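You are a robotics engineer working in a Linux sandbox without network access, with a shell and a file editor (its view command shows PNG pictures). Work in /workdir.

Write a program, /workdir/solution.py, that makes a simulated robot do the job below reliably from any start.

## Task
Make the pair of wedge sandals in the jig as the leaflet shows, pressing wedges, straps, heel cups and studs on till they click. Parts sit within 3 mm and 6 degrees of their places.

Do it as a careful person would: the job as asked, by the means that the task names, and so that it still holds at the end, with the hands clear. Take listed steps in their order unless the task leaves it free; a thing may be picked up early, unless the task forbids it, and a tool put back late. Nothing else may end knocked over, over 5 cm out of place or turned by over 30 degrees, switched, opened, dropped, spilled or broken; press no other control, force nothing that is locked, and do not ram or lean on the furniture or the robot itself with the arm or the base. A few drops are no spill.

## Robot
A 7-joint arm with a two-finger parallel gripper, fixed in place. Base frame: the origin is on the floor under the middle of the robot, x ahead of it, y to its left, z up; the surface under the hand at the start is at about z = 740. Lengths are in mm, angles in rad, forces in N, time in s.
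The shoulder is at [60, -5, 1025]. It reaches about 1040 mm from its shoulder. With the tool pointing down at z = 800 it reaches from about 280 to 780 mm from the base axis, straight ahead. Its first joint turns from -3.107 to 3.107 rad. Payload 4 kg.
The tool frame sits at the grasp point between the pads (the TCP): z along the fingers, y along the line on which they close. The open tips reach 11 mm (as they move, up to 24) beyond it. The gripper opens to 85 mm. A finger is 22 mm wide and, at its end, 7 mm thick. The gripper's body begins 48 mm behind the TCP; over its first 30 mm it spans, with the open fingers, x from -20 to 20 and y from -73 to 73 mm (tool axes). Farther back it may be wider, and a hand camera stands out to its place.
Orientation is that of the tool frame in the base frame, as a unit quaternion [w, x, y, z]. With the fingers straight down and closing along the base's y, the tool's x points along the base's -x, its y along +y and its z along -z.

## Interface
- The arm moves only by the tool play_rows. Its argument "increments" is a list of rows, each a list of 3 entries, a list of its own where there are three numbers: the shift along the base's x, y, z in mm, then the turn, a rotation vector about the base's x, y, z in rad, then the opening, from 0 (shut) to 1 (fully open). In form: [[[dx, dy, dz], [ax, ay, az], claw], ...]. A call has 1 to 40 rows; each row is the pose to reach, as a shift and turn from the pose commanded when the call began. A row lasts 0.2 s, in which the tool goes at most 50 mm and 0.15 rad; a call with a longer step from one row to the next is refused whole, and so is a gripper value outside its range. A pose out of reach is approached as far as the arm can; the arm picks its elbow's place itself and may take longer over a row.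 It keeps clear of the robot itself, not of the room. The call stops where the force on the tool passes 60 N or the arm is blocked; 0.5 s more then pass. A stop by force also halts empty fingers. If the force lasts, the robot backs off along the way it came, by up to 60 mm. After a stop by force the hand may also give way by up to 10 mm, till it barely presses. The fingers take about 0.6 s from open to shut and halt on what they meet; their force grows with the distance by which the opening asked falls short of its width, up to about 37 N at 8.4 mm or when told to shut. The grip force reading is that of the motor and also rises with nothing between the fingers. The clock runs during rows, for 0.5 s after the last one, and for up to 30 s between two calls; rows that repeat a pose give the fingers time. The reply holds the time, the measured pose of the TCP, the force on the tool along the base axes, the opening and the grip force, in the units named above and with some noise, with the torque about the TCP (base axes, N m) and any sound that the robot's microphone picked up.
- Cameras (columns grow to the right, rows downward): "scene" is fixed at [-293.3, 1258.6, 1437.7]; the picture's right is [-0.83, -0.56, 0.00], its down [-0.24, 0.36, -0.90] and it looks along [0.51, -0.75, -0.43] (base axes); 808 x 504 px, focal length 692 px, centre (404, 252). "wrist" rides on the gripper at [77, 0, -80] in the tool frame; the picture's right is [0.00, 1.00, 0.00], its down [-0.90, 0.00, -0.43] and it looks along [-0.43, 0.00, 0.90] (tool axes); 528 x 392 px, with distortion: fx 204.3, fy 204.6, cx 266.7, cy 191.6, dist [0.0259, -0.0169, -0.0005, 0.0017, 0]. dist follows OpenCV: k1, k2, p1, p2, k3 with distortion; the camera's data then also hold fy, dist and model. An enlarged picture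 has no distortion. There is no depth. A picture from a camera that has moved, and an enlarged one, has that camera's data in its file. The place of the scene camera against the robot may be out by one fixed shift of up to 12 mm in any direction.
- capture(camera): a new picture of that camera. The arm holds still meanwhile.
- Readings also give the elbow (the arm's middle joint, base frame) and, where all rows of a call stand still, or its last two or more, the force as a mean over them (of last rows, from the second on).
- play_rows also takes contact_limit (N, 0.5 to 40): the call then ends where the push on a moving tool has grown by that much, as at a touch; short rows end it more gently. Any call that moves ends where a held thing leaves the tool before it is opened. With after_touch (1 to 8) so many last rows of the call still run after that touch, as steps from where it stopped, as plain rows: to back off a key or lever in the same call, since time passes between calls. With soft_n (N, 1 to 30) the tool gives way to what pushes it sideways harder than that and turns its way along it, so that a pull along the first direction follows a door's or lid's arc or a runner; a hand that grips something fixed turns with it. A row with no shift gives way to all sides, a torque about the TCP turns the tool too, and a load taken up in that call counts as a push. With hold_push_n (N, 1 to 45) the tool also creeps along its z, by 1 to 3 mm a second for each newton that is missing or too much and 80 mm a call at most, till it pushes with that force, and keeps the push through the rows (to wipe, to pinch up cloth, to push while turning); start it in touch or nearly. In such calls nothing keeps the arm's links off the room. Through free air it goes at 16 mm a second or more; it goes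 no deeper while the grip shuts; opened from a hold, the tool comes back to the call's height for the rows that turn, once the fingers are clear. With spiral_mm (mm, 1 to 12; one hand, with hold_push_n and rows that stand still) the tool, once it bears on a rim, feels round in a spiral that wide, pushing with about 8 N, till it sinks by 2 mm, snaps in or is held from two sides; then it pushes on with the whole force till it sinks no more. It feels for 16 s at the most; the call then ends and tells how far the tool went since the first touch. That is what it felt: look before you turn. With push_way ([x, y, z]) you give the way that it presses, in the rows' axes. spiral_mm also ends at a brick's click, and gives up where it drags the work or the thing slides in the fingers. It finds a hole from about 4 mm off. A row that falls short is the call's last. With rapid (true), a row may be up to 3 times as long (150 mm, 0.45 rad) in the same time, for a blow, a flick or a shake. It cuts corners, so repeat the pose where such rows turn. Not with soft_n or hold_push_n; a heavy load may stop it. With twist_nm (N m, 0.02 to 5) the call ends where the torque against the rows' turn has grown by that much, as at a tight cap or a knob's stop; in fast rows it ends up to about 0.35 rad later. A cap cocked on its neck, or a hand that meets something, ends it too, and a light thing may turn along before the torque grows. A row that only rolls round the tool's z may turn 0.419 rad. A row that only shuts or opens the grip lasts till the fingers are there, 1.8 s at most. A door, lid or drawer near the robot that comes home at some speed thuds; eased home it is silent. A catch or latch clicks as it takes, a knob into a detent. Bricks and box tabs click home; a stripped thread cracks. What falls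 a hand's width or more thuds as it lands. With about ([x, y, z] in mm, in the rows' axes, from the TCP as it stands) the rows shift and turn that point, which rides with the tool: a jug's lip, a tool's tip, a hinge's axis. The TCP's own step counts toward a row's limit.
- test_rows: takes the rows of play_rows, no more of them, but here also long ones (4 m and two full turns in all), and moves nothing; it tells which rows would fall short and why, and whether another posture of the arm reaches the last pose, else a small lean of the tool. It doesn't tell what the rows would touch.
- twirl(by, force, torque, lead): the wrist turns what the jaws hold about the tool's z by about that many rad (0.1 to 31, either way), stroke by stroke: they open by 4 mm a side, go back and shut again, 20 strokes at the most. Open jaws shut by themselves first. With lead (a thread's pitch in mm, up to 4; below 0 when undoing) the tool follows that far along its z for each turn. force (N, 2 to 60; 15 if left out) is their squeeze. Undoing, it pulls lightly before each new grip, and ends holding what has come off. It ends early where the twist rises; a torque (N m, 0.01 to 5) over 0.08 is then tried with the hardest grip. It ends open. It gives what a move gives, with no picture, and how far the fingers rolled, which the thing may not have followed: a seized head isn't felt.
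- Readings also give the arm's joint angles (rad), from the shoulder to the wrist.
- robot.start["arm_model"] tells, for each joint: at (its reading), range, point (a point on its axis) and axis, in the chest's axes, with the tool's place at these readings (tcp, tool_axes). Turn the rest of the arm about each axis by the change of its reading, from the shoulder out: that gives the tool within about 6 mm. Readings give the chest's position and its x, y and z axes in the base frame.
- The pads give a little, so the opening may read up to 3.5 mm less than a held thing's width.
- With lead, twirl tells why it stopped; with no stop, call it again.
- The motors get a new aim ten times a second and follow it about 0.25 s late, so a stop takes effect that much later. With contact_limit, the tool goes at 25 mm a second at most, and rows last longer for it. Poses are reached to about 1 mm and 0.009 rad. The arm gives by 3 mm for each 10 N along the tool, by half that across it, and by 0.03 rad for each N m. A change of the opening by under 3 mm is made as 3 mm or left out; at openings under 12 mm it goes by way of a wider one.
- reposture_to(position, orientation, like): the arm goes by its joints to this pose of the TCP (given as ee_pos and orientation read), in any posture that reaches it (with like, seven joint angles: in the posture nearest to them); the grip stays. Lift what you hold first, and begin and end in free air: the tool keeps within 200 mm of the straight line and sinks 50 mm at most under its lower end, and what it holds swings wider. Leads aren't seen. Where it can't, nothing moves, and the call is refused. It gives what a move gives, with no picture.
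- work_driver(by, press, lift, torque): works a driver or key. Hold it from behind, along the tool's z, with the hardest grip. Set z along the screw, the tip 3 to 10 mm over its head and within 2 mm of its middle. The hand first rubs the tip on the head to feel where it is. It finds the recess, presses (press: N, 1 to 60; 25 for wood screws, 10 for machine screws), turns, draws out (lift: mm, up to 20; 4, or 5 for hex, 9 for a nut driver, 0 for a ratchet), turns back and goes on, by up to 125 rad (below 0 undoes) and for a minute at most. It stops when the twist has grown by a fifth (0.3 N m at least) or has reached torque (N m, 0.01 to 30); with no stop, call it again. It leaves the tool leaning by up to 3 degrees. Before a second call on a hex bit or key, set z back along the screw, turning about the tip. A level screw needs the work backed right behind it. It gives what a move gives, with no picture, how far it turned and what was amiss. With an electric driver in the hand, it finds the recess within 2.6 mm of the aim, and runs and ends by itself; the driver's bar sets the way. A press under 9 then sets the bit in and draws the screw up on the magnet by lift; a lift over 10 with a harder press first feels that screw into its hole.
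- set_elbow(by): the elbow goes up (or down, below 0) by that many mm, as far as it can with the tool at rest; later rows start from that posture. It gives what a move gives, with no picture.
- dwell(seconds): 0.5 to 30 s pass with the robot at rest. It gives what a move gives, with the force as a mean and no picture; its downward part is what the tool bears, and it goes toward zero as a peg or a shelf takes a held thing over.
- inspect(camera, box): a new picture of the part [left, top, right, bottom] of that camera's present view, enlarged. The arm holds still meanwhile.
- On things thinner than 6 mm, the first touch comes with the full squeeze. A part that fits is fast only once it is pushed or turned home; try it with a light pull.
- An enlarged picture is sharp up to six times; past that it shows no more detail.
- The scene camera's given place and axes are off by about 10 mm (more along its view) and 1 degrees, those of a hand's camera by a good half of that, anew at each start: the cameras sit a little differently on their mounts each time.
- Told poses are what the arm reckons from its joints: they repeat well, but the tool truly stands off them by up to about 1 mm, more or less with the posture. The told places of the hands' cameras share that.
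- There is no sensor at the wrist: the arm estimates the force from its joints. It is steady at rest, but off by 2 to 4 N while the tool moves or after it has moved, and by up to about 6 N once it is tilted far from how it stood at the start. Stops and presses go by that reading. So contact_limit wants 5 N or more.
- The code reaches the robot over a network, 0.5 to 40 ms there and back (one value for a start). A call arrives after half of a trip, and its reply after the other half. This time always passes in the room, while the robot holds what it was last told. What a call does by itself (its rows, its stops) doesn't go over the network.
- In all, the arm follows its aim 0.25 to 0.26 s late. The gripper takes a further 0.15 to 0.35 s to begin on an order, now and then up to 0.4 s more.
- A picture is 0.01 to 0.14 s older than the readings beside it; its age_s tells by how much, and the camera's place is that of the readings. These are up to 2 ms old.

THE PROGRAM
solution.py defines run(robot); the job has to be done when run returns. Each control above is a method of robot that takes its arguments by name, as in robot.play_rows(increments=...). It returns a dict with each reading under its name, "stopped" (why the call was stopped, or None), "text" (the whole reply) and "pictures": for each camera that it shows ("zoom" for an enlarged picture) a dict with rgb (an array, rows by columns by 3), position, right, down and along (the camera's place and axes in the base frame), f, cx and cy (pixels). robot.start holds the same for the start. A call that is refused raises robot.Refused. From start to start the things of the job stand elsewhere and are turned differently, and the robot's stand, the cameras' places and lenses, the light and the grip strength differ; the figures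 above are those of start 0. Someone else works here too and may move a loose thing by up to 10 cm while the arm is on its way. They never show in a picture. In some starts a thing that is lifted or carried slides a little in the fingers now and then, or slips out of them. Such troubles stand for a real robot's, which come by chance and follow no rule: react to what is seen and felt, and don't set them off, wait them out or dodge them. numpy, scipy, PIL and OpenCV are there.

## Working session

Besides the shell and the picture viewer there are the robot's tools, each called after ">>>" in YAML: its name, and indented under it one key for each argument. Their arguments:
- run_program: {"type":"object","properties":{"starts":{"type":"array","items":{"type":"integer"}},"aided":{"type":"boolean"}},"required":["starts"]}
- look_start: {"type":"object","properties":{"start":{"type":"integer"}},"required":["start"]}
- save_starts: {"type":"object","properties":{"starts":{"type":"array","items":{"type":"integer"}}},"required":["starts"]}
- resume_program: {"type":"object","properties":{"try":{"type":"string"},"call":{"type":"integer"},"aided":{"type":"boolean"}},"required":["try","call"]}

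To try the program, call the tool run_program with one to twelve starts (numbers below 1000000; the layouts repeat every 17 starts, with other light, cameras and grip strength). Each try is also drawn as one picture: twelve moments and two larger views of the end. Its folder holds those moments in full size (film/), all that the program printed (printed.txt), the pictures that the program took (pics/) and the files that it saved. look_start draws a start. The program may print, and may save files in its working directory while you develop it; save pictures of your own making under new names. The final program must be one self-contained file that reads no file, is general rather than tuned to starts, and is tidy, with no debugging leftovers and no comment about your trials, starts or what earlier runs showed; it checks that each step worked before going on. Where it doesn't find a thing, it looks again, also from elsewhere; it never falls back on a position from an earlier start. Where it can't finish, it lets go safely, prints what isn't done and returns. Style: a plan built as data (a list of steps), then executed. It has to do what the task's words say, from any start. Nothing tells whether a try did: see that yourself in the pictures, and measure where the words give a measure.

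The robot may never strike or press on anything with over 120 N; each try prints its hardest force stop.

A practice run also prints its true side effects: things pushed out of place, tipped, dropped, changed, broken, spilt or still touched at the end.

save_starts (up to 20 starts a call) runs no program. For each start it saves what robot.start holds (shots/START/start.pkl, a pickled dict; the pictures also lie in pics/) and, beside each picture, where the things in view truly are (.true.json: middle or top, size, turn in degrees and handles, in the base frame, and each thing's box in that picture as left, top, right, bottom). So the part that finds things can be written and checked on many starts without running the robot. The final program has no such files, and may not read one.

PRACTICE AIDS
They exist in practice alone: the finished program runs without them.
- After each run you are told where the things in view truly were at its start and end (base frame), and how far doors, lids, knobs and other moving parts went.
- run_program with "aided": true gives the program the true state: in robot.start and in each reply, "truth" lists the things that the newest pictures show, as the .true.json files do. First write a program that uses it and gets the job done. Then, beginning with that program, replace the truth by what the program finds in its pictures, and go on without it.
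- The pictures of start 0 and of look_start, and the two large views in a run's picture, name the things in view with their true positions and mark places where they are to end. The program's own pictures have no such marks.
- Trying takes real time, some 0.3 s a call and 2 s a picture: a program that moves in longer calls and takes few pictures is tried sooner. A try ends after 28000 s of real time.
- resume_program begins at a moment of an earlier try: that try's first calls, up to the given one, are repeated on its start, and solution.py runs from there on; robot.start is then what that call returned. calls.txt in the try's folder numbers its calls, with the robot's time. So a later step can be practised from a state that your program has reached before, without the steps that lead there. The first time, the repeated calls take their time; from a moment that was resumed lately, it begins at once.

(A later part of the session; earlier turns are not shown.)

```bash
cd /workdir && cat src/d_vision.py src/e_scene.py | tail -c +29501; cat dev/debug.py dev/run_steps.py dev/x3.py
```

```text
      spot = [*view.on_level(pixels, z + min(kind.radius / 2, 15)).mean(0)[:2], z]
                tilts = kind.falls + [down for down in directions(40) if down[2] < -0.8 or not kind.solid]
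                ranked = view.guesses(kind, evidence, spot, 0.7 * kind.radius, tilts)
                rough = [view.fit(kind, pose, FREE, 3 + kind.radius / 10, self.screens(view, kind, pose))
                         for score, pose in distinct(kind, ranked, 20) if score > 0.2]
                rough = sorted(rough, key=lambda t: -t.support * t.seen)[:5]
                things += [self.check(view, kind, t.pose, 3) for t in rough]
        terrain = self.terrain()
        found = self.best_of(t for t in things if t.seen > 0.4 and t.support > 0.6
                             and terrain.clearance(apply(t.pose, kind.corners), 4) < 15)
        self.loose += found
        return found


def is_board(kind):
    return kind.colour == "wood" and not kind.pinches


def largest_patch(mask):
    count, labels, stats, _ = cv2.connectedComponentsWithStats(mask.astype(np.uint8))
    return mask & (labels == 1 + np.argmax(stats[1:, 4])) if count > 1 else mask


def mismatch(kind, a, b):
    """How far the points of a thing lie apart in two poses, at most, its symmetry aside."""
    corners = kind.corners[::5]
    return min(np.linalg.norm(apply(a @ s, corners) - apply(b, corners), axis=1).max() for s in kind.symmetries)


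def distinct(kind, ranked, count=4):
    """The best of the ranked guesses that differ clearly."""
    chosen = []
    for score, pose in ranked:
        if len(chosen) < count and all(mismatch(kind, pose, other) > 0.25 * kind.radius for _, other in chosen):
            chosen.append((score, pose))
    return chosen


def overlap(a, b):
    """Whether two things claim the same room."""
    if np.linalg.norm(a.centre - b.centre) > a.kind.radius + b.kind.radius:
        return False
    small, large = sorted((a, b), key=lambda t: t.kind.radius)
    if large.kind in FURNITURE:
        x, y, _ = apply(inverse(large.pose), small.centre) - large.kind.centre
        return bool((np.abs([x, y]) < np.ptp(large.kind.corners, axis=0)[:2] / 2 + 8).all())
    points = apply(small.pose, small.kind.points[::1 + len(small.kind.points) // 300])
    if large.kind.solid:
        depth = depth_in(large, points[:, None] + level(circle(3, 4), 0)).min(1)
        above_bottom = apply(inverse(large.pose), points)[:, 2] > large.kind.corners[:, 2].min() + 1
        if ((depth > 3) & above_bottom).mean() > 0.1:
            return True
    tree = cKDTree(apply(large.pose, large.kind.points[::1 + len(large.kind.points) // 8000]))
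    near = np.isfinite(tree.query(points, distance_upper_bound=2.5)[0]).mean()
    return near > (0.6 if is_board(large.kind) else 0.3)

# ---- DEBUG
import pickle, time as _time, traceback, os
np.set_printoptions(precision=2, suppress=True, linewidth=200)
LOG = []
_trace = open('trace.txt', 'w', buffering=1)
def trace(*a):
    _print(*a, file=_trace)
def describe(t):
    return f"{t.kind.name:16s} c={t.centre.round(1)} yaw={np.degrees(heading(t.pose)):.1f} tilt={np.degrees(np.arccos(np.clip(t.pose[2,2],-1,1))):.1f} sup={t.support:.2f} seen={t.seen:.2f}"
def dpose(p):
    return f"{p[:3,3].round(2)} {np.degrees(rotation_vector(p)).round(2)}"
SKIP = ('stopped','text','time','ee_pos','orientation','force','moment','grip_width','grip_force','joint angles','elbow','chest position','chest axes','pictures','truth')
class Spy:
    def __init__(s, robot):
        s.robot, s.start, s.Refused, s.n, s.t = robot, robot.start, robot.Refused, 0, 0.
    def __getattr__(s, name):
        def call(**kw):
            r = getattr(s.robot, name)(**kw); s.n += 1; s.last = r; s.t = r.get('time', s.t)
            if name != 'inspect':
                extra = {k: v for k, v in r.items() if k not in SKIP and 'stops so far' not in k and 'allow' not in k and not k.startswith('stopped') and k != 'mean force'}
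                opts = {k: v for k, v in kw.items() if k not in ('increments','position','orientation','like')}
                inc = kw.get('increments'); d = f" d={np.round(inc[-1][0],1)}" if inc else ''
                trace(f"   #{s.n} {s.t:.1f}s {name[:4]}[{len(inc or [])}]{d} {opts or ''} p={r['ee_pos']} F={r['force']} w={r['grip_width']}/{r['grip_force']:.0f} {'q='+str(np.round(r['joint angles'],1)) if len(inc or [0]*9)>7 and not opts else ''} {(r['stopped'] or '')[:60]} {extra or ''}")
            return r
        return call
_view = Arm.view
def view_logged(self, points=None):
    v = _view(self, points); r = self.robot.last
    e = dict(n=self.robot.n, pic=r['pictures']['zoom'], tool=self.tool, mount=self.mount, width=self.width, fingers=v.fingers.astype(np.float32), blue=v.blue, q=self.joints, fits=[])
    LOG.append(e); v.entry = e; trace(f"   #{self.robot.n} view {len(LOG)-1} f={v.f:.0f}")
    return v
Arm.view = view_logged
_cal = calibrated
def calibrated(sightings, mount):
    m, j, e = _cal(sightings, mount); d = inverse(mount) @ m
    trace('CAL', [round(float(s.support), 2) for _, s in sightings], d[:3, 3], rotation_vector(d) * 1e3, 'jig', j[:3, 3], rotation_vector(j) * 57.3, 'worst', round(e, 1))
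    return m, j, e
def _wrap(cls, name, before=None, after=None):
    f = getattr(cls, name, None)
    if f is None: return
    def g(self, *a, **k):
        memo = before(self, *a, **k) if before else None
        r = f(self, *a, **k)
        if after: after(self, r, memo, *a, **k)
        return r
    setattr(cls, name, g)
def _upd(self, r, old, view, *a, **k):
    view.entry['fits'] += [(t.kind.name, t.pose, t.support) for t in self.loose]
    for t in self.loose:
        if t not in old: trace('      + ' + describe(t))
        elif mismatch(t.kind, old[t], t.pose) > 3: trace(f'      ~ {mismatch(t.kind, old[t], t.pose):.1f} ' + describe(t))
    for t in old:
        if t not in self.loose: trace('      - ' + describe(t))
_wrap(Scene, 'hunt', lambda self, v, k: _time.process_time(), lambda self, r, t0, v, k: trace(f'      HUNT {k.name} {_time.process_time()-t0:.0f}s', [describe(t) for t in r]))
_wrap(Scene, 'update', lambda self, *a, **k: {t: t.pose for t in self.loose}, _upd)
def _load(self, view, old, *a, **k):
    l = self.arm.load; view.entry['fits'].append((l.kind.name, self.arm.tool @ l.pose, l.support))
    trace(f'      load sup={l.support:.2f} moved {(l.pose[:3,3]-old[:3,3]).round(2)} {np.degrees(rotation_vector(l.pose @ inverse(old))).round(1)}')
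_wrap(Job, 'check_load', lambda self, *a, **k: self.arm.load.pose, _load)
def _corr(self, r, memo, view, step, part):
    seat = self.base_of(step).pose @ step.seat
    trace('      base', dpose(inverse(seat) @ r @ seat))
_wrap(Job, 'correction', None, _corr)
_fit = View.fit
def _corr_fit(self, kind, guess, spread, *a):
    t = _fit(self, kind, guess, spread, *a)
    if spread is LEVEL: trace(f'      levelfit {kind.name} sup={t.support:.2f} seen={t.seen:.2f} off={kind.offset(guess, t.pose):.1f}'); self.entry['fits'].append((kind.name, t.pose, t.support))
    return t
View.fit = _corr_fit
_wrap(Job, 'reach_for', lambda self, t, g: trace(f'  PICK {describe(t)} w={g.width:.1f} lean={np.degrees(np.arccos(-(t.pose@g.pose)[2,2].clip(-1,1))):.0f} goal={(t.pose@g.pose)[:3,3]}'))
_wrap(Job, 'rest', lambda self, m: trace(f'  REST {dpose(m.goal)} price={m.price:.1f} goal={(m.goal@m.grasp.pose)[:3,3]}'))
_wrap(Job, 'aim', None, lambda self, r, memo, *a: trace('  AIM REPLAN') if r is None else trace(f'  AIMED goal={r[:3,3]} off {(self.arm.tool[:3,3]-r[:3,3]).round(2)} {np.degrees(rotation_vector(self.arm.tool@inverse(r))).round(2)}'))
def _obs(self, r, memo, step, seat):
    LOG[-1]['fits'].append((r.kind.name, r.pose, r.support))
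    trace(f'  SEEN {dpose(inverse(seat) @ r.pose)} mis={r.kind.offset(seat, r.pose):.1f} sup={r.support:.2f}')
_wrap(Job, 'observe', None, _obs)
def snapshot(job, tag):
    a = job.arm
    pickle.dump(dict(n=a.robot.n, mount=a.mount, blue=a.blue, lens=a.lens, opening=a.opening, floor=job.scene.floor,
        loose=[(t.kind.name, t.pose, t.support, t.seen) for t in job.scene.loose], fixed=[(t.kind.name, t.pose) for t in job.scene.fixed]), open(f'state_{tag}.pkl', 'wb'))
def restore(robot, path):
    d = pickle.load(open(path, 'rb'))
    start = dict(robot.start); start['pictures'] = {'wrist': d['lens']}
    spy = Spy(robot); spy.start = start; spy.n = d['n']
    job = Job(spy); a = job.arm; a.mount, a.blue, a.opening = d['mount'], d['blue'], d['opening']
    job.scene.floor = d['floor']; job.scene.loose = [Thing(KINDS[n], *r) for n, *r in d['loose']]; job.scene.fixed = [Thing(KINDS[n], p) for n, p in d['fixed']]
    job.jig = job.scene.fixed[0]
    return job
def _do(self, step):
    i = [s.title for s in PLAN].index(step.title); snapshot(self, i)
    trace(f'STEP {i} {step.title} call={self.arm.robot.n} t={self.arm.robot.t:.0f} cpu={_time.process_time():.0f}')
_wrap(Job, 'do', _do)
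_print = print
def print(*a):
    _print(*a); trace('!!', *a)
def dump():
    pickle.dump(LOG, open('log.pkl', 'wb'))
_run = run
def _rev(self, r, memo):
    trace('REVIEW', [s.title for s in r])
_wrap(Job, 'review', lambda self: snapshot(self, 20), _rev)
def run(robot):
    try:
        if not RESUME and LAST == 20: return _run(Spy(robot))
        if RESUME: job = restore(robot, f'/workdir/runs/{RESUME}/state_{FIRST}.pkl')
        else:
            job = Job(Spy(robot)); job.calibrate(); job.survey()
        for step in PLAN[FIRST:LAST]: job.do(step)
        if LAST == 20: job.review()
        snapshot(job, LAST); trace('END call', job.arm.robot.n)
    except Exception:
        trace(traceback.format_exc()); _print(traceback.format_exc()[-150:])
    finally:
        dump()
# injected drops: DROPS maps a part of the step title to how many times it is dropped
DROPS = dict(eval(open('/workdir/tmp/drops.txt').read())); _play = Arm.play; _rng = np.random.default_rng(int.from_bytes(os.getcwd().encode()[-12:], 'little') % 2**32); CUR = ['']
_wrap(Job, 'do', lambda self, step: CUR.__setitem__(0, step.title))
def play(self, poses, **options):
    key = next((k for k, n in DROPS.items() if k in CUR[0] and n > 0), None)
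    if key and not options and self.holding and len(poses) >= 7 and _rng.random() < 0.8:
        DROPS[key] -= 1; k = int(_rng.integers(2, min(len(poses) - 2, 17))); batch = poses[:k + 4]
        rows = [[(p[:3, 3] - self.aim[:3, 3]).tolist(), rotation_vector(p @ inverse(self.aim)).tolist(), float((self.opening if i < k else min(self.width + 14, 85)) / WIDEST)] for i, p in enumerate(batch)]
        self.read(self.robot.play_rows(increments=rows)); self.aim = batch[-1].copy(); self.held_width = np.inf
        return 'INJECTED: the held thing left the tool'
    return _play(self, poses, **options)
Arm.play = play
```

```bash
cd /workdir && time python3 dev/t4.py 0 2>&1 | tail -30
```

```text
Traceback (most recent call last):
  File "/workdir/dev/t4.py", line 32, in <module>
    if len(S)==1: print(one(S[0],True))
                        ~~~^^^^^^^^^^^
  File "/workdir/dev/t4.py", line 28, in one
    if show: mont(ims,'/workdir/tmp/a.png',4,scale=.75)
             ~~~~^^^^^^^^^^^^^^^^^^^^^^^^^^^^^^^^^^^^^^
  File "/workdir/mont.py", line 10, in mont
    h=max(i.shape[0] for i in ims); w=max(i.shape[1] for i in ims)
ValueError: max() iterable argument is empty
real	0m0.994s
user	0m0.934s
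sys	0m0.056s
```

```bash
cd /workdir && cat dev/t4.py dev/lib.py; ls runs | tr '\n' ' '
```

```text
import os; os.environ['OPENBLAS_NUM_THREADS']='1'
exec(open('/workdir/dev/lib.py').read()); cv2.setNumThreads(1)
exec(os.environ.get('X',''))
def truths(s):
    d=pickle.load(open(sorted(glob.glob(f'/workdir/runs/009_start{s}/log.pkl')+glob.glob(f'/workdir/runs/01[01]_start{s}/log.pkl'))[0],'rb')); T={}
    for e in d['log']:
        for t in e['truth'] or []: T[(t['name'],*t['centre'])]=t
    return list(T.values())
def one(s,show=False):
    run=[r for r in sorted(glob.glob(f'/workdir/runs/0[0-3]?_start{s}')) if os.path.exists(r+'/state_0.pkl') and os.path.exists(r+'/log.pkl')][-1]
    sc=state(run+'/state_0.pkl').scene; sc.loose=[]; n=pickle.load(open(run+'/state_0.pkl','rb'))['n']; ims=[]; first=True; t0=time.process_time()
    for e in [e for e in pickle.load(open(run+'/log.pkl','rb')) if e['n']<=n][-11:]:
        if G:=float(os.environ.get('G',0)):
            g=G/np.exp(e['blue'][2]); e['pic']['rgb']=np.clip(e['pic']['rgb']*g,0,255).astype(np.uint8); e['blue']=e['blue']+[0,0,np.log(g)]
        v=View(e['pic'],e['tool']@e['mount'],e['fingers'].astype(float),e['blue'])
        if first: sc.fixed=sc.fixed[:1]; sc.furnish(v,sc.fixed[0].pose); first=False; continue
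        sc.update(v)
        if show: ims.append(draw(v,e['pic']['rgb'],sc.loose))
    out=f'{s}: {time.process_time()-t0:.0f}s F{len(sc.fixed)-1} R{sum(not t.kind.pinches for t in sc.loose)}'; left=[t for t in sc.loose if t.kind.pinches]; short=lambda x: f"{x.kind.name}{x.centre.round()} t{np.degrees(np.arccos(x.pose[2,2].clip(-1,1))):.0f} s{x.support:.2f}"
    for t in truths(s%17):
        n=t['name'].replace('cork ','').replace('flower stud','stud'); c=[x for x in left if x.kind.name==n and np.linalg.norm(x.centre-t['centre'])<6]
        if c: left.remove(c[0])
        elif n in KINDS: out+=f" MISS {n}{t['centre']} t{t['tilt']};"
    for k in NEEDED:
        f=sc.find(k)
        if len(f)!=NEEDED[k]: out+=f' N={len(f)} {k.name}: '+', '.join(short(x)[len(k.name):] for x in sorted(f,key=lambda t:t.support)[:max(len(f)-NEEDED[k],0)])+';'
    out+=''.join(' FELL '+short(x) for x in sc.loose if x.kind.pinches and max(-(d@(x.pose@sy)[2,:3]) for d in x.kind.downs for sy in x.kind.symmetries)<0.8 and len(sc.find(x.kind))<=NEEDED[x.kind])
    if show: mont(ims,'/workdir/tmp/a.png',4,scale=.75)
    return out
if __name__=='__main__':
    S=[int(a) for a in sys.argv[1:]] or range(17)
    if len(S)==1: print(one(S[0],True))
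    else:
        import multiprocessing as mp
        with mp.Pool(2) as p:
            for o in p.imap(one,S): print(o,flush=True)
import glob,sys,pickle,json,time
for _f in sorted(glob.glob('/workdir/src/*.py')): exec(compile(open(_f).read(),_f,'exec'))
sys.path.insert(0,'/workdir'); from mont import mont
np.set_printoptions(precision=2,suppress=True,linewidth=170)
def draw(view,rgb,things,scale=1.0,label=True):
    im=cv2.resize(np.ascontiguousarray(rgb[...,::-1]),None,fx=scale,fy=scale,interpolation=cv2.INTER_CUBIC)
    for t in things:
        if not view.inside(view.pixels(apply(t.pose,t.kind.corners))).any(): continue
        P=view.edges(t.kind,t.pose,[])[0]
        for u in view.pixels(apply(t.pose,P)): cv2.circle(im,tuple(((u+.5)*scale*8-4).astype(int)),5,(0,255,0),-1,cv2.LINE_AA,3)
        u=view.pixels(t.centre)*scale
        if label and abs(u).max()<3000: cv2.putText(im,''.join(w[:3] for w in t.kind.name.split())+f' {t.support:.2f}',(int(u[0])-30,int(u[1])),0,0.4,(0,255,255),1,cv2.LINE_AA)
    return im
def describe(t):
    return f"{t.kind.name:16s} c={t.centre.round(1)} yaw={np.degrees(heading(t.pose)):.1f} tilt={np.degrees(np.arccos(np.clip(t.pose[2,2],-1,1))):.1f} sup={t.support:.2f} seen={t.seen:.2f}"
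def state(path):
    d=pickle.load(open(glob.glob(path)[0],'rb')); s=Scene(); s.floor=d['floor']
    s.loose=[Thing(KINDS[n],*r) for n,*r in d['loose']]; s.fixed=[Thing(KINDS[n],p) for n,p in d['fixed']]
    j=Job.__new__(Job); j.scene=s; j.jig=s.fixed[0]; return j
def topmap(terrain, marks=(), path='/workdir/tmp/a.png', scale=1.0):
    h=terrain.heights[1]; im=cv2.applyColorMap((np.sqrt(((h-terrain.floor)/120).clip(0,1))*255).astype(np.uint8),cv2.COLORMAP_JET)
    for m in marks:
        c=(np.array(m[:2])-terrain.origin).astype(int); cv2.circle(im,(int(c[1]),int(c[0])),6,(255,255,255),2)
    im=np.ascontiguousarray(im[::-1,::-1]); im=cv2.resize(im,None,fx=scale,fy=scale)
    if path: cv2.imwrite(path,im)
    return im
def logview(run,i):
    e=pickle.load(open(glob.glob(f'/workdir/runs/{run}*/log.pkl')[0],'rb'))[i]
    return View(e['pic'],e['tool']@e['mount'],e['fingers'].astype(float),e['blue']),e
002_start0 003_start0 004_start0 005_start0 006_start0 007_start0 008_start0 009_start5 009_start9 010_start0 010_start1 010_start2 010_start3 010_start4 010_start6 010_start7 010_start8 011_start10 011_start11 011_start12 011_start13 011_start14 011_start15 011_start16 012_start0 012_start13 012_start5 013_start0 014_start0 015_start0 016_start0 017_start0 018_start0 019_start0 020_start0 021_start0 022_start0 023_start0 024_start0 025_start0 026_start0 027_start0 028_start0 029_start1 029_start2 029_start3 029_start4 030_start2 031_start2 031_start3 031_start4 031_start5 032_start2 033_start2 033_start5 033_start6 033_start7 034_start10 034_start11 034_start12 034_start14 034_start15 034_start16 034_start8 034_start9 035_start10 035_start11 035_start12 035_start13 036_start10 036_start11 036_start22 036_start30 037_start10 037_start17 037_start18 037_start19 037_start20 037_start21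 037_start23 037_start24 041_start0 041_start1 041_start2 041_start3 
```

```bash
cd /workdir && cat src/c_parts.py
```

```text
# --------------------------------------------------------------------------------- parts
# Frame of the left sandal: x to its right, y to the toe, z up. The right one is its mirror.

MIRROR = np.diag([-1.0, 1, 1, 1])
SIDES = {"left": np.eye(4), "right": MIRROR}
SOLE = np.array([
    1.1, -116.0, 6.4, -114.8, 11.5, -112.8, 16.3, -109.8, 20.5, -105.7, 23.4, -101.1, 25.1,
    -95.9, 26.6, -89.4, 27.5, -82.3, 27.2, -73.8, 26.2, -62.4, 24.7, -49.1, 22.5, -36.5, 21.1,
    -27.3, 21.0, -18.7, 21.9, -9.0, 23.4, 1.5, 24.9, 9.3, 28.5, 17.3, 33.4, 27.9, 35.9, 36.5,
    38.4, 46.6, 39.9, 55.7, 40.4, 65.0, 40.3, 74.8, 39.3, 83.2, 37.4, 90.4, 34.7, 97.5, 31.8,
    103.2, 28.0, 108.2, 22.8, 112.1, 17.8, 114.5, 12.7, 116.1, 8.0, 116.0, 2.9, 115.2, -3.1,
    112.7, -9.5, 109.2, -15.7, 104.6, -21.6, 99.2, -26.6, 92.9, -30.8, 86.3, -34.0, 79.2, -36.9,
    70.7, -39.2, 61.7, -40.3, 54.0, -40.4, 45.8, -39.4, 35.1, -38.2, 24.2, -35.5, 11.9, -33.4,
    -0.4, -31.8, -12.5, -31.3, -22.1, -31.2, -37.4, -31.2, -51.8, -31.5, -67.2, -31.9, -79.4,
    -31.3, -87.5, -29.7, -94.8, -27.8, -100.8, -24.7, -105.8, -20.3, -110.0, -15.0, -113.3,
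    -9.9, -115.1, -4.1, -116.0]).reshape(-1, 2)
SOLE_PINS = (-2.65, -61.9), (-1.84, 35.9)
SOLE_IN_JIG = shift(x=-57.75)
JIG_PINS = ((-59.9, -120.5), (-92.1, -94.85), (-27.6, -94.85), (-91.8, 89.8), (-15.25, 89.8),
            (-47.9, 120.4))
JIG_THICKNESS = 10.2
NOTCHES = (((-44.33, -23.42, 17.66), (3.6, 22.46, 20.88), (57.43, 80.37, 34.16)),
           ((-44.33, -23.42, -26.85), (3.6, 22.46, -30.21), (45.51, 68.36, -32.84)))
NOTCH_FLOOR, HEEL_LEDGE = 7.52, 25.62
HEEL_CENTRE, HEEL_RADIUS, HEEL_END = (-2.15, -86.84), 23.54, -75.86
STITCHES = level(circle(27.8, 120)[75:106], 37.3)  # on the heel cup's back, under its top rim only
CUP_OVERTURNED = shift(z=41.9) @ turn(y=np.pi)
TOE_SKEW = 0.171
RACK_TABS = ((-135.5, 8.1), (-135.5, -20), (-64.6, 20.1), (-64.6, -7.8), (-22.6, 12), (-22.6, -12),
             (32.3, 12), (32.3, -12), (75.7, 13), (75.7, -13), (124.1, 13), (124.1, -13))


def jig_mesh():
    pins = [lathe([(4, 0), (4, 3.83), (1.9, 7.16)], 12).moved(shift(*at)) for at in JIG_PINS]
    clamp = prism(rectangle(-143, -121.2, -59, -39), -JIG_THICKNESS, 0).without_edges()
    half = joined([marking(SOLE, 0).moved(SOLE_IN_JIG), clamp] + pins)
    letter = np.array([[-75, 34.1], [-43.6, 34.1], [-43.6, 41], [-66.1, 41], [-66.1, 76.1], [-75, 76.1]])
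    board = prism(rectangle(-121.14, 121.14, -129.24, 128.9), -JIG_THICKNESS, 0)
    return board + half + half.moved(MIRROR) + marking(letter, 0)


def outsole_mesh():
    pin = lathe([(3.5, 8), (3.5, 22), (1.45, 25)], 16)
    return joined([prism(SOLE, 0.6, 8, 0.8)] + [pin.moved(shift(*at)) for at in SOLE_PINS])


def midsole_mesh():
    return joined([prism(SOLE, 0.6, 9, 0.8)] + [marking(circle(3.78) + at, 9) for at in SOLE_PINS])


def wedge_mesh():
    """A base plate, a ledge for the heel cup and the notched, sloping body."""
    toe = np.argmax(SOLE[:, 1])
    flanks = SOLE[:toe + 1], np.vstack([SOLE[:1], SOLE[:toe - 1:-1]])
    rims, ledges = [], []
    for flank, notches in zip(flanks, NOTCHES):
        def edge(y):
            return np.interp(y, flank[:, 1], flank[:, 0]), y, 1
        rim, last = [edge(HEEL_END)], HEEL_END
        for start, end, wall in notches:
            rim += [(x, y, 1) for x, y in flank if last + 2 < y < start - 2]
            rim += [edge(start), (wall, start, 0), (wall, end, 0), edge(end)]
            last = end
        rims.append(rim + [(x, y, 1) for x, y in flank if y > last + 2])
        ledges.append([(x, y) for x, y in flank if y < HEEL_END - 2] + [edge(HEEL_END + 1)[:2]])
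    arc = -circle(HEEL_RADIUS, 28)[:15] + HEEL_CENTRE
    core = level(np.vstack([[arc[0, 0], HEEL_END], arc, [arc[-1, 0], HEEL_END]]), 0)
    plan = np.vstack([core, rims[0], rims[1][-2::-1]])
    outline, bevel = plan[:, :2], 1.22 * plan[:, 2]
    fall = np.clip((outline[:, 1] + 70.04) / 114.48, 0, 1)
    top = 35.64 - 18.08 * fall ** 2 * (3 - 2 * fall)
    face = inset(outline, bevel)
    corner = (bevel > 0) & (np.roll(bevel, 1) * np.roll(bevel, -1) == 0)
    face[corner] = outline[corner] - np.sign(outline[corner]) * [1.22, 0]
    body = loft([level(outline, 0.76), level(outline, top - bevel - 0.01), level(face, top)])
    ledge = inset(np.array(ledges[1][:0:-1] + ledges[0]), 0.08)
    return body + prism(inset(SOLE, 0.08), 0.8, NOTCH_FLOOR) + prism(ledge, 3, HEEL_LEDGE)


def toe_strap_mesh():
    skew = np.eye(4)
    skew[1, 0] = TOE_SKEW
    post = lathe([(2.33, 44), (2.33, 62.25), (0.95, 64.2)], 16)
    collar = lathe([(7.94, 43.1), (7.94, 44.75)])
    return arch(75.4, 43.6, 31.7, 22.05, 3.75, 0.5).moved(skew) + collar + post


def heel_cup_mesh():
    return arch(55.6, 37.7, 27.75, 41.9, 3.84, 0.5).moved(shift(0, 9.95, 20.95) @ turn(x=np.pi / 2))


def flower_mesh(petals, at, length, width, waist, top, hub, hub_top):
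    oval = circle(1, 14) * [width, length]
    petal = loft([level(oval * size + [0, at], z) for size, z in ((0.78, 0), (1, waist), (0.8, top))])
    ring = joined([petal.moved(turn(z=2 * np.pi * k / petals)) for k in range(petals)])
    return ring + prism(circle(hub, 24), 0, hub_top) + marking(circle(2.93), hub_top)


def stud_mesh():
    body = lathe([(7.45, 0), (7.45, 8.82), (5.75, 11.79), (3, 12.8)], 24)
    return body + marking(circle(5.77, 24), 11.81) + marking(circle(3.5), 0).moved(turn(x=np.pi))


def rack_mesh():
    tabs = [prism(rectangle(-6.9, 6.9, -1.7, 1.7) + at, 4.1, 13) for at in RACK_TABS]
    return joined([prism(rectangle(-151.65, 151.65, -26.8, 26.8), 0, 4.1)] + tabs)


def slab(x0, x1, y0, y1, height):
    """A box in small facets, so that a camera close by still sees most of them whole."""
    corners = rectangle(x0, x1, y0, y1)
    outline = np.vstack([np.linspace(a, b, 5)[:-1] for a, b in zip(corners, np.roll(corners, -1, 0))])
    return loft([level(outline, z) for z in np.linspace(0, height, 5)])


def leaflet_mesh():
    foot = prism(rectangle(-180, 180, 10, 150), 0, 3).without_edges()
    return slab(-210, 210, 0, 4, 298).moved(shift(z=9.1) @ turn(x=-0.54)) + foot


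def cloud(mesh):
    """Points on the surface, about a millimetre apart."""
    random = np.random.default_rng(0)
    a, b, c = mesh.triangles.transpose(1, 0, 2)
    area = np.linalg.norm(np.cross(b - a, c - a), axis=1)
    chosen = random.choice(len(a), min(int(area.sum() / 2), 100000), p=area / area.sum())
    faces = (random.dirichlet([1, 1, 1], len(chosen))[..., None] * mesh.triangles[chosen]).sum(1)
    start, along = mesh.edges[:, 0], mesh.edges[:, 1] - mesh.edges[:, 0]
    count = np.ceil(np.linalg.norm(along, axis=1) / 1.5).astype(int)
    share = np.concatenate([np.arange(n) / n for n in count if n])[:, None]
    return np.vstack([faces, np.repeat(start, count, 0) + np.repeat(along, count, 0) * share])


def spaced(points, spacing):
    """The numbers of some points, one from each cell of a grid."""
    cells = np.floor(points / spacing) @ 4096.0 ** np.arange(points.shape[1])
    return np.unique(cells, return_index=True)[1]


def thinned(points, spacing):
    return points[spaced(points, spacing)]


class Pinch(NamedTuple):
    """The pads close along `axis` on what lies within `reach` of `point`, `depth` from their tips."""
    point: tuple
    axis: tuple
    reach: float
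    depth: float
    price: float = 0.0
    to_seat: bool = True


class Press(NamedTuple):
    """The fingertips, this far open along the thing's x, bear down on both sides of `point`."""
    point: tuple
    opening: float = 0.0


class Kind:
    """A sort of thing.

    turns: in how many turns about its z it looks the same. downs: which of its directions
    may point down when it is laid out or set down; falls: and which else after a fall.
    pinches: the ways to hold it. press: the way to push it home. seat_lean: how far the
    fingers may lean while they put it on the sandal. give: by what share of its width a
    soft thing is squeezed.
    """

    def __init__(self, name, mesh, colour, turns=1, downs=(-UP,), falls=(), pinches=(), press=None,
                 seat_lean=0.3, give=0.0):
        self.name, self.mesh, self.colour = name, mesh, colour
        self.downs, self.falls = unit(downs), [unit(down) for down in falls]
        self.pinches, self.press, self.seat_lean, self.give = pinches, press, seat_lean, give
        self.symmetries = [turn(z=2 * np.pi * k / turns) for k in range(turns)]
        self.points = cloud(mesh)
        self.corners = np.unique(mesh.triangles.reshape(-1, 3).round(3), axis=0)
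        self.centre = (self.corners.min(0) + self.corners.max(0)) / 2
        if turns > 1:
            self.centre[:2] = 0
        self.radius = np.linalg.norm(self.corners - self.centre, axis=1).max()
        self.solid, self.tiny = self.radius > 100, self.radius < 12
        self.area = min(4 * len(thinned(apply(align(down, -UP), self.points)[:, :2], 2))
                        for down in self.downs)

    def offset(self, seat, pose):
        """How far it is off its seat: at its centre, in height at any point, or by its turn."""
        error = inverse(seat) @ pose
        spin = 0 if len(self.symmetries) > 2 else abs(heading(error))
        return max(np.linalg.norm(apply(error, self.centre) - self.centre), 35 * spin,
                   abs(apply(error, self.corners) - self.corners)[:, 2].max())

    def outline(self, pose, margin):
        """Points round it at this pose, with a margin."""
        return apply(pose, self.centre + (self.corners - self.centre) * (1 + margin / self.radius))

    def squeezed(self, tool, share):
        """Its shape when a tool at this pose in its frame has pressed it to a share of its width."""
        kind = copy(self)
        kind.mesh = self.mesh.moved(tool @ np.diag([1, share, 1, 1]) @ inverse(tool))
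        return kind

    def facings(self, down, step):
        """The rotations that look different and have this direction pointing down, about a step apart."""
        whole = 2 * np.pi / (len(self.symmetries) if abs(down[2]) > 0.99 else 1)
        return [turn(z=yaw) @ align(down, -UP) for yaw in np.linspace(0, whole, int(np.ceil(whole / step)), False)]

    def standing(self, rotation, spot):
        """The pose with this rotation, its centre over the spot and its lowest point as high."""
        x, y, _ = apply(rotation, self.centre)
        return shift(*spot - np.array([x, y, apply(rotation, self.corners)[:, 2].min()])) @ rotation

    def resting(self, pose, floor):
        """The pose of rest on the floor that is nearest to this one."""
        downs = np.vstack([apply(pose @ s, [*self.downs, *self.falls]) - pose[:3, 3] for s in self.symmetries])
        rotation = align(downs[np.argmin(downs[:, 2])], -UP) @ frame(pose[:3, :3])
        return self.standing(rotation, [*apply(pose, self.centre)[:2], floor])


def sole_pinches(z, depth):
    places = (-20, 0), (-34, 1), (-8, 1.5), (-52, 2), (-70, 4), (62, 5)
    return [Pinch((0, y, z), (1, 0, 0), 50, depth, price) for y, price in places]


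def band(span, height, rise):
    """Places all along the band of an arch, as x and z, with the direction through it."""
    a, b, angle = span / 2 - 2, rise - 2, np.linspace(0, np.pi, 13)
    bow = [(a * np.cos(t), height - rise + b * np.sin(t), (b * np.cos(t), 0, a * np.sin(t))) for t in angle]
    return bow + [(x, z, (x, 0, 0)) for x in (a, -a) for z in np.arange(8, height - rise - 4, 14)]


def band_pinches(span, height, rise, skew=0.0):
    """Pinches on the faces of a strap's band and across its edges, to turn it over."""
    places = band(span, height, rise)
    return ([Pinch((x, skew * x, z), through, 9, 4, 2.5, False) for x, z, through in places]
            + [Pinch((x, skew * x, z), (-skew, 1, 0), 30, 7, 4, False) for x, z, _ in places[::2]])


def strap(name, colour, span, height, rise, width, thickness, grips):
    legs = [Pinch((0, 0, z), (1, 0, 0), 50, 4, price) for z, price in grips]
    crown = [Pinch((0, 0, height - 2), (0, 1, 0), 30, 7, 4)]
    return Kind(name, arch(span, height, rise, width, thickness, 0.5), colour, turns=2,
                downs=(-UP, (0, -1, 0)), falls=((1, 0, 0), (0.3, 0, 0.95)), seat_lean=0.15,
                pinches=legs + crown + band_pinches(span, height, rise), press=Press((0, 0, height)))


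def toe_strap(name, mirror):
    """Its legs are too short to hold in the notches, so it goes to its seat by its crown."""
    skew = TOE_SKEW * mirror[0, 0]
    legs = [Pinch((0, 0, z), (1, 0, 0), 50, 4, price, False) for z, price in ((12.5, 0), (14.5, 2))]
    crown = [Pinch((0, 0, 41.7), (-skew, 1, 0), 30, 7)]
    return Kind(name, toe_strap_mesh().moved(mirror), "red", turns=2,
                downs=(-UP, (skew, -1, 0)), falls=[(0.75, 0, 0.66)], seat_lean=0.15,
                pinches=legs + crown + band_pinches(75.4, 43.6, 31.7, skew), press=Press((0, 0, 44.6), 9))


def flower(name, colour, petals, *shape):
    pinches = [Pinch((0, 0, shape[3]), (*axis, 0), 30, 2.6, 1.5 * (petals % 2 == k % 2 == 0))
               for k, axis in enumerate(circle(1, 2 * petals)[:petals, ::-1])]
    press = Press((0, 0, shape[-1]), 9)
    return Kind(name, flower_mesh(petals, *shape), colour, petals, pinches=pinches, press=press)


def heel_cup():
    walls = [Pinch((x, 9.95 - z, 34), (dx, -dz, 0), 9, 12, 2.5, False)
             for x, z, (dx, _, dz) in band(55.6, 37.7, 27.75)]
    across = [Pinch((0, 2, 26), (1, 0, 0), 50, 8), Pinch((0, 2, 34), (1, 0, 0), 50, 5, 1)]
    return Kind("heel cup", heel_cup_mesh(), "brown", falls=((0, 1, 0), (0, -1, 0), UP), seat_lean=0.15,
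                pinches=across + walls, press=Press((0, -2, 41.9), 44), give=0.11)


def stud():
    across = [Pinch((0, 0, 6), (*axis, 0), 20, 3.5) for axis in circle(1, 12)[:6]]
    lengthwise = [Pinch((0, 0, 6), UP, 20, 3.5, 4, False)]
    return Kind("stud", stud_mesh(), "brass", 12, falls=[(1, 0, 0), UP],
                pinches=across + lengthwise, press=Press((0, 0, 12.8)))


def catalogue():
    kinds = [
        Kind("jig", jig_mesh(), "wood"),
        Kind("leaflet", leaflet_mesh(), "pale"),
        Kind("box", slab(-159, 159, -97, 97, 110), "pale", 2),
        strap("narrow strap", "pale", 59.7, 58.7, 31.87, 18.07, 3.86, ((22, 0), (13, 1), (5, 4))),
        strap("instep strap", "brown", 53.15, 79.7, 31.87, 19.96, 3.8, ((38, 0), (24, 1), (10, 2))),
        heel_cup(),
        flower("large flower", "pink", 7, 14.69, 8.31, 6.93, 3.25, 5.8, 9.63, 6.79),
        flower("small flower", "pale", 6, 9.94, 5.63, 4.71, 2.56, 5.12, 6.53, 6.12),
        stud(),
    ]
    for side, mirror in SIDES.items():
        kinds += [
            Kind(f"{side} rack", rack_mesh().moved(mirror), "wood"),
            Kind(f"{side} outsole", outsole_mesh().moved(mirror), "black",
                 pinches=sole_pinches(5, 3), press=Press((0, -13, 8)), give=0.48),
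            Kind(f"{side} midsole", midsole_mesh().moved(mirror), "pale",
                 pinches=sole_pinches(5, 3.2), press=Press((0, -13, 9)), give=0.22),
            Kind(f"{side} wedge", wedge_mesh().moved(mirror), "wood",
                 pinches=sole_pinches(12, 8), press=Press((0, -2, 26.6))),
            toe_strap(f"{side} toe strap", mirror),
        ]
    return {kind.name: kind for kind in kinds}


KINDS = catalogue()
FURNITURE = [KINDS["leaflet"], KINDS["box"]]
LOOSE_KINDS = [kind for kind in KINDS.values() if kind.pinches or "rack" in kind.name]


class Step(NamedTuple):
    """A part goes to its seat, which is given in the frame of the part `base` that is there already.

    entry: how high over the seat it meets the pins or notches that guide it.
    """
    title: str
    kind: Kind
    base: Kind
    seat: np.ndarray
    entry: float
    clicks: bool


LEAFLET = (
    ("{} outsole", "jig", SOLE_IN_JIG[:3, 3], 7.2, False),
    ("{} midsole", "{} outsole", (0, 0, 8), 17, False),
    ("{} wedge", "{} midsole", (0, 0, 9), 8, True),
    ("{} toe strap", "{} wedge", (0.66, 62.92, NOTCH_FLOOR), 10.1, True),
    ("narrow strap", "{} wedge", (-4.67, 13.03, NOTCH_FLOOR), 15.3, True),
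    ("instep strap", "{} wedge", (-4.6, -33.88, NOTCH_FLOOR), 24.8, True),
    ("heel cup", "{} wedge", (*HEEL_CENTRE, HEEL_LEDGE), 10, True),
    ("large flower", "{} toe strap", (0, 0, 44.75), 19.5, False),
    ("small flower", "{} toe strap", (0, 0, 51.54), 12.7, False),
    ("stud", "{} toe strap", (0, 0, 59.7), 4.6, True),
)
PLAN = [Step(f"{side} {name.removeprefix('{} ')}", KINDS[name.format(side)], KINDS[base.format(side)],
             mirror @ shift(*seat) @ mirror, entry, clicks)
        for name, base, seat, entry, clicks in LEAFLET for side, mirror in SIDES.items()]
NEEDED = Counter(step.kind for step in PLAN)
```

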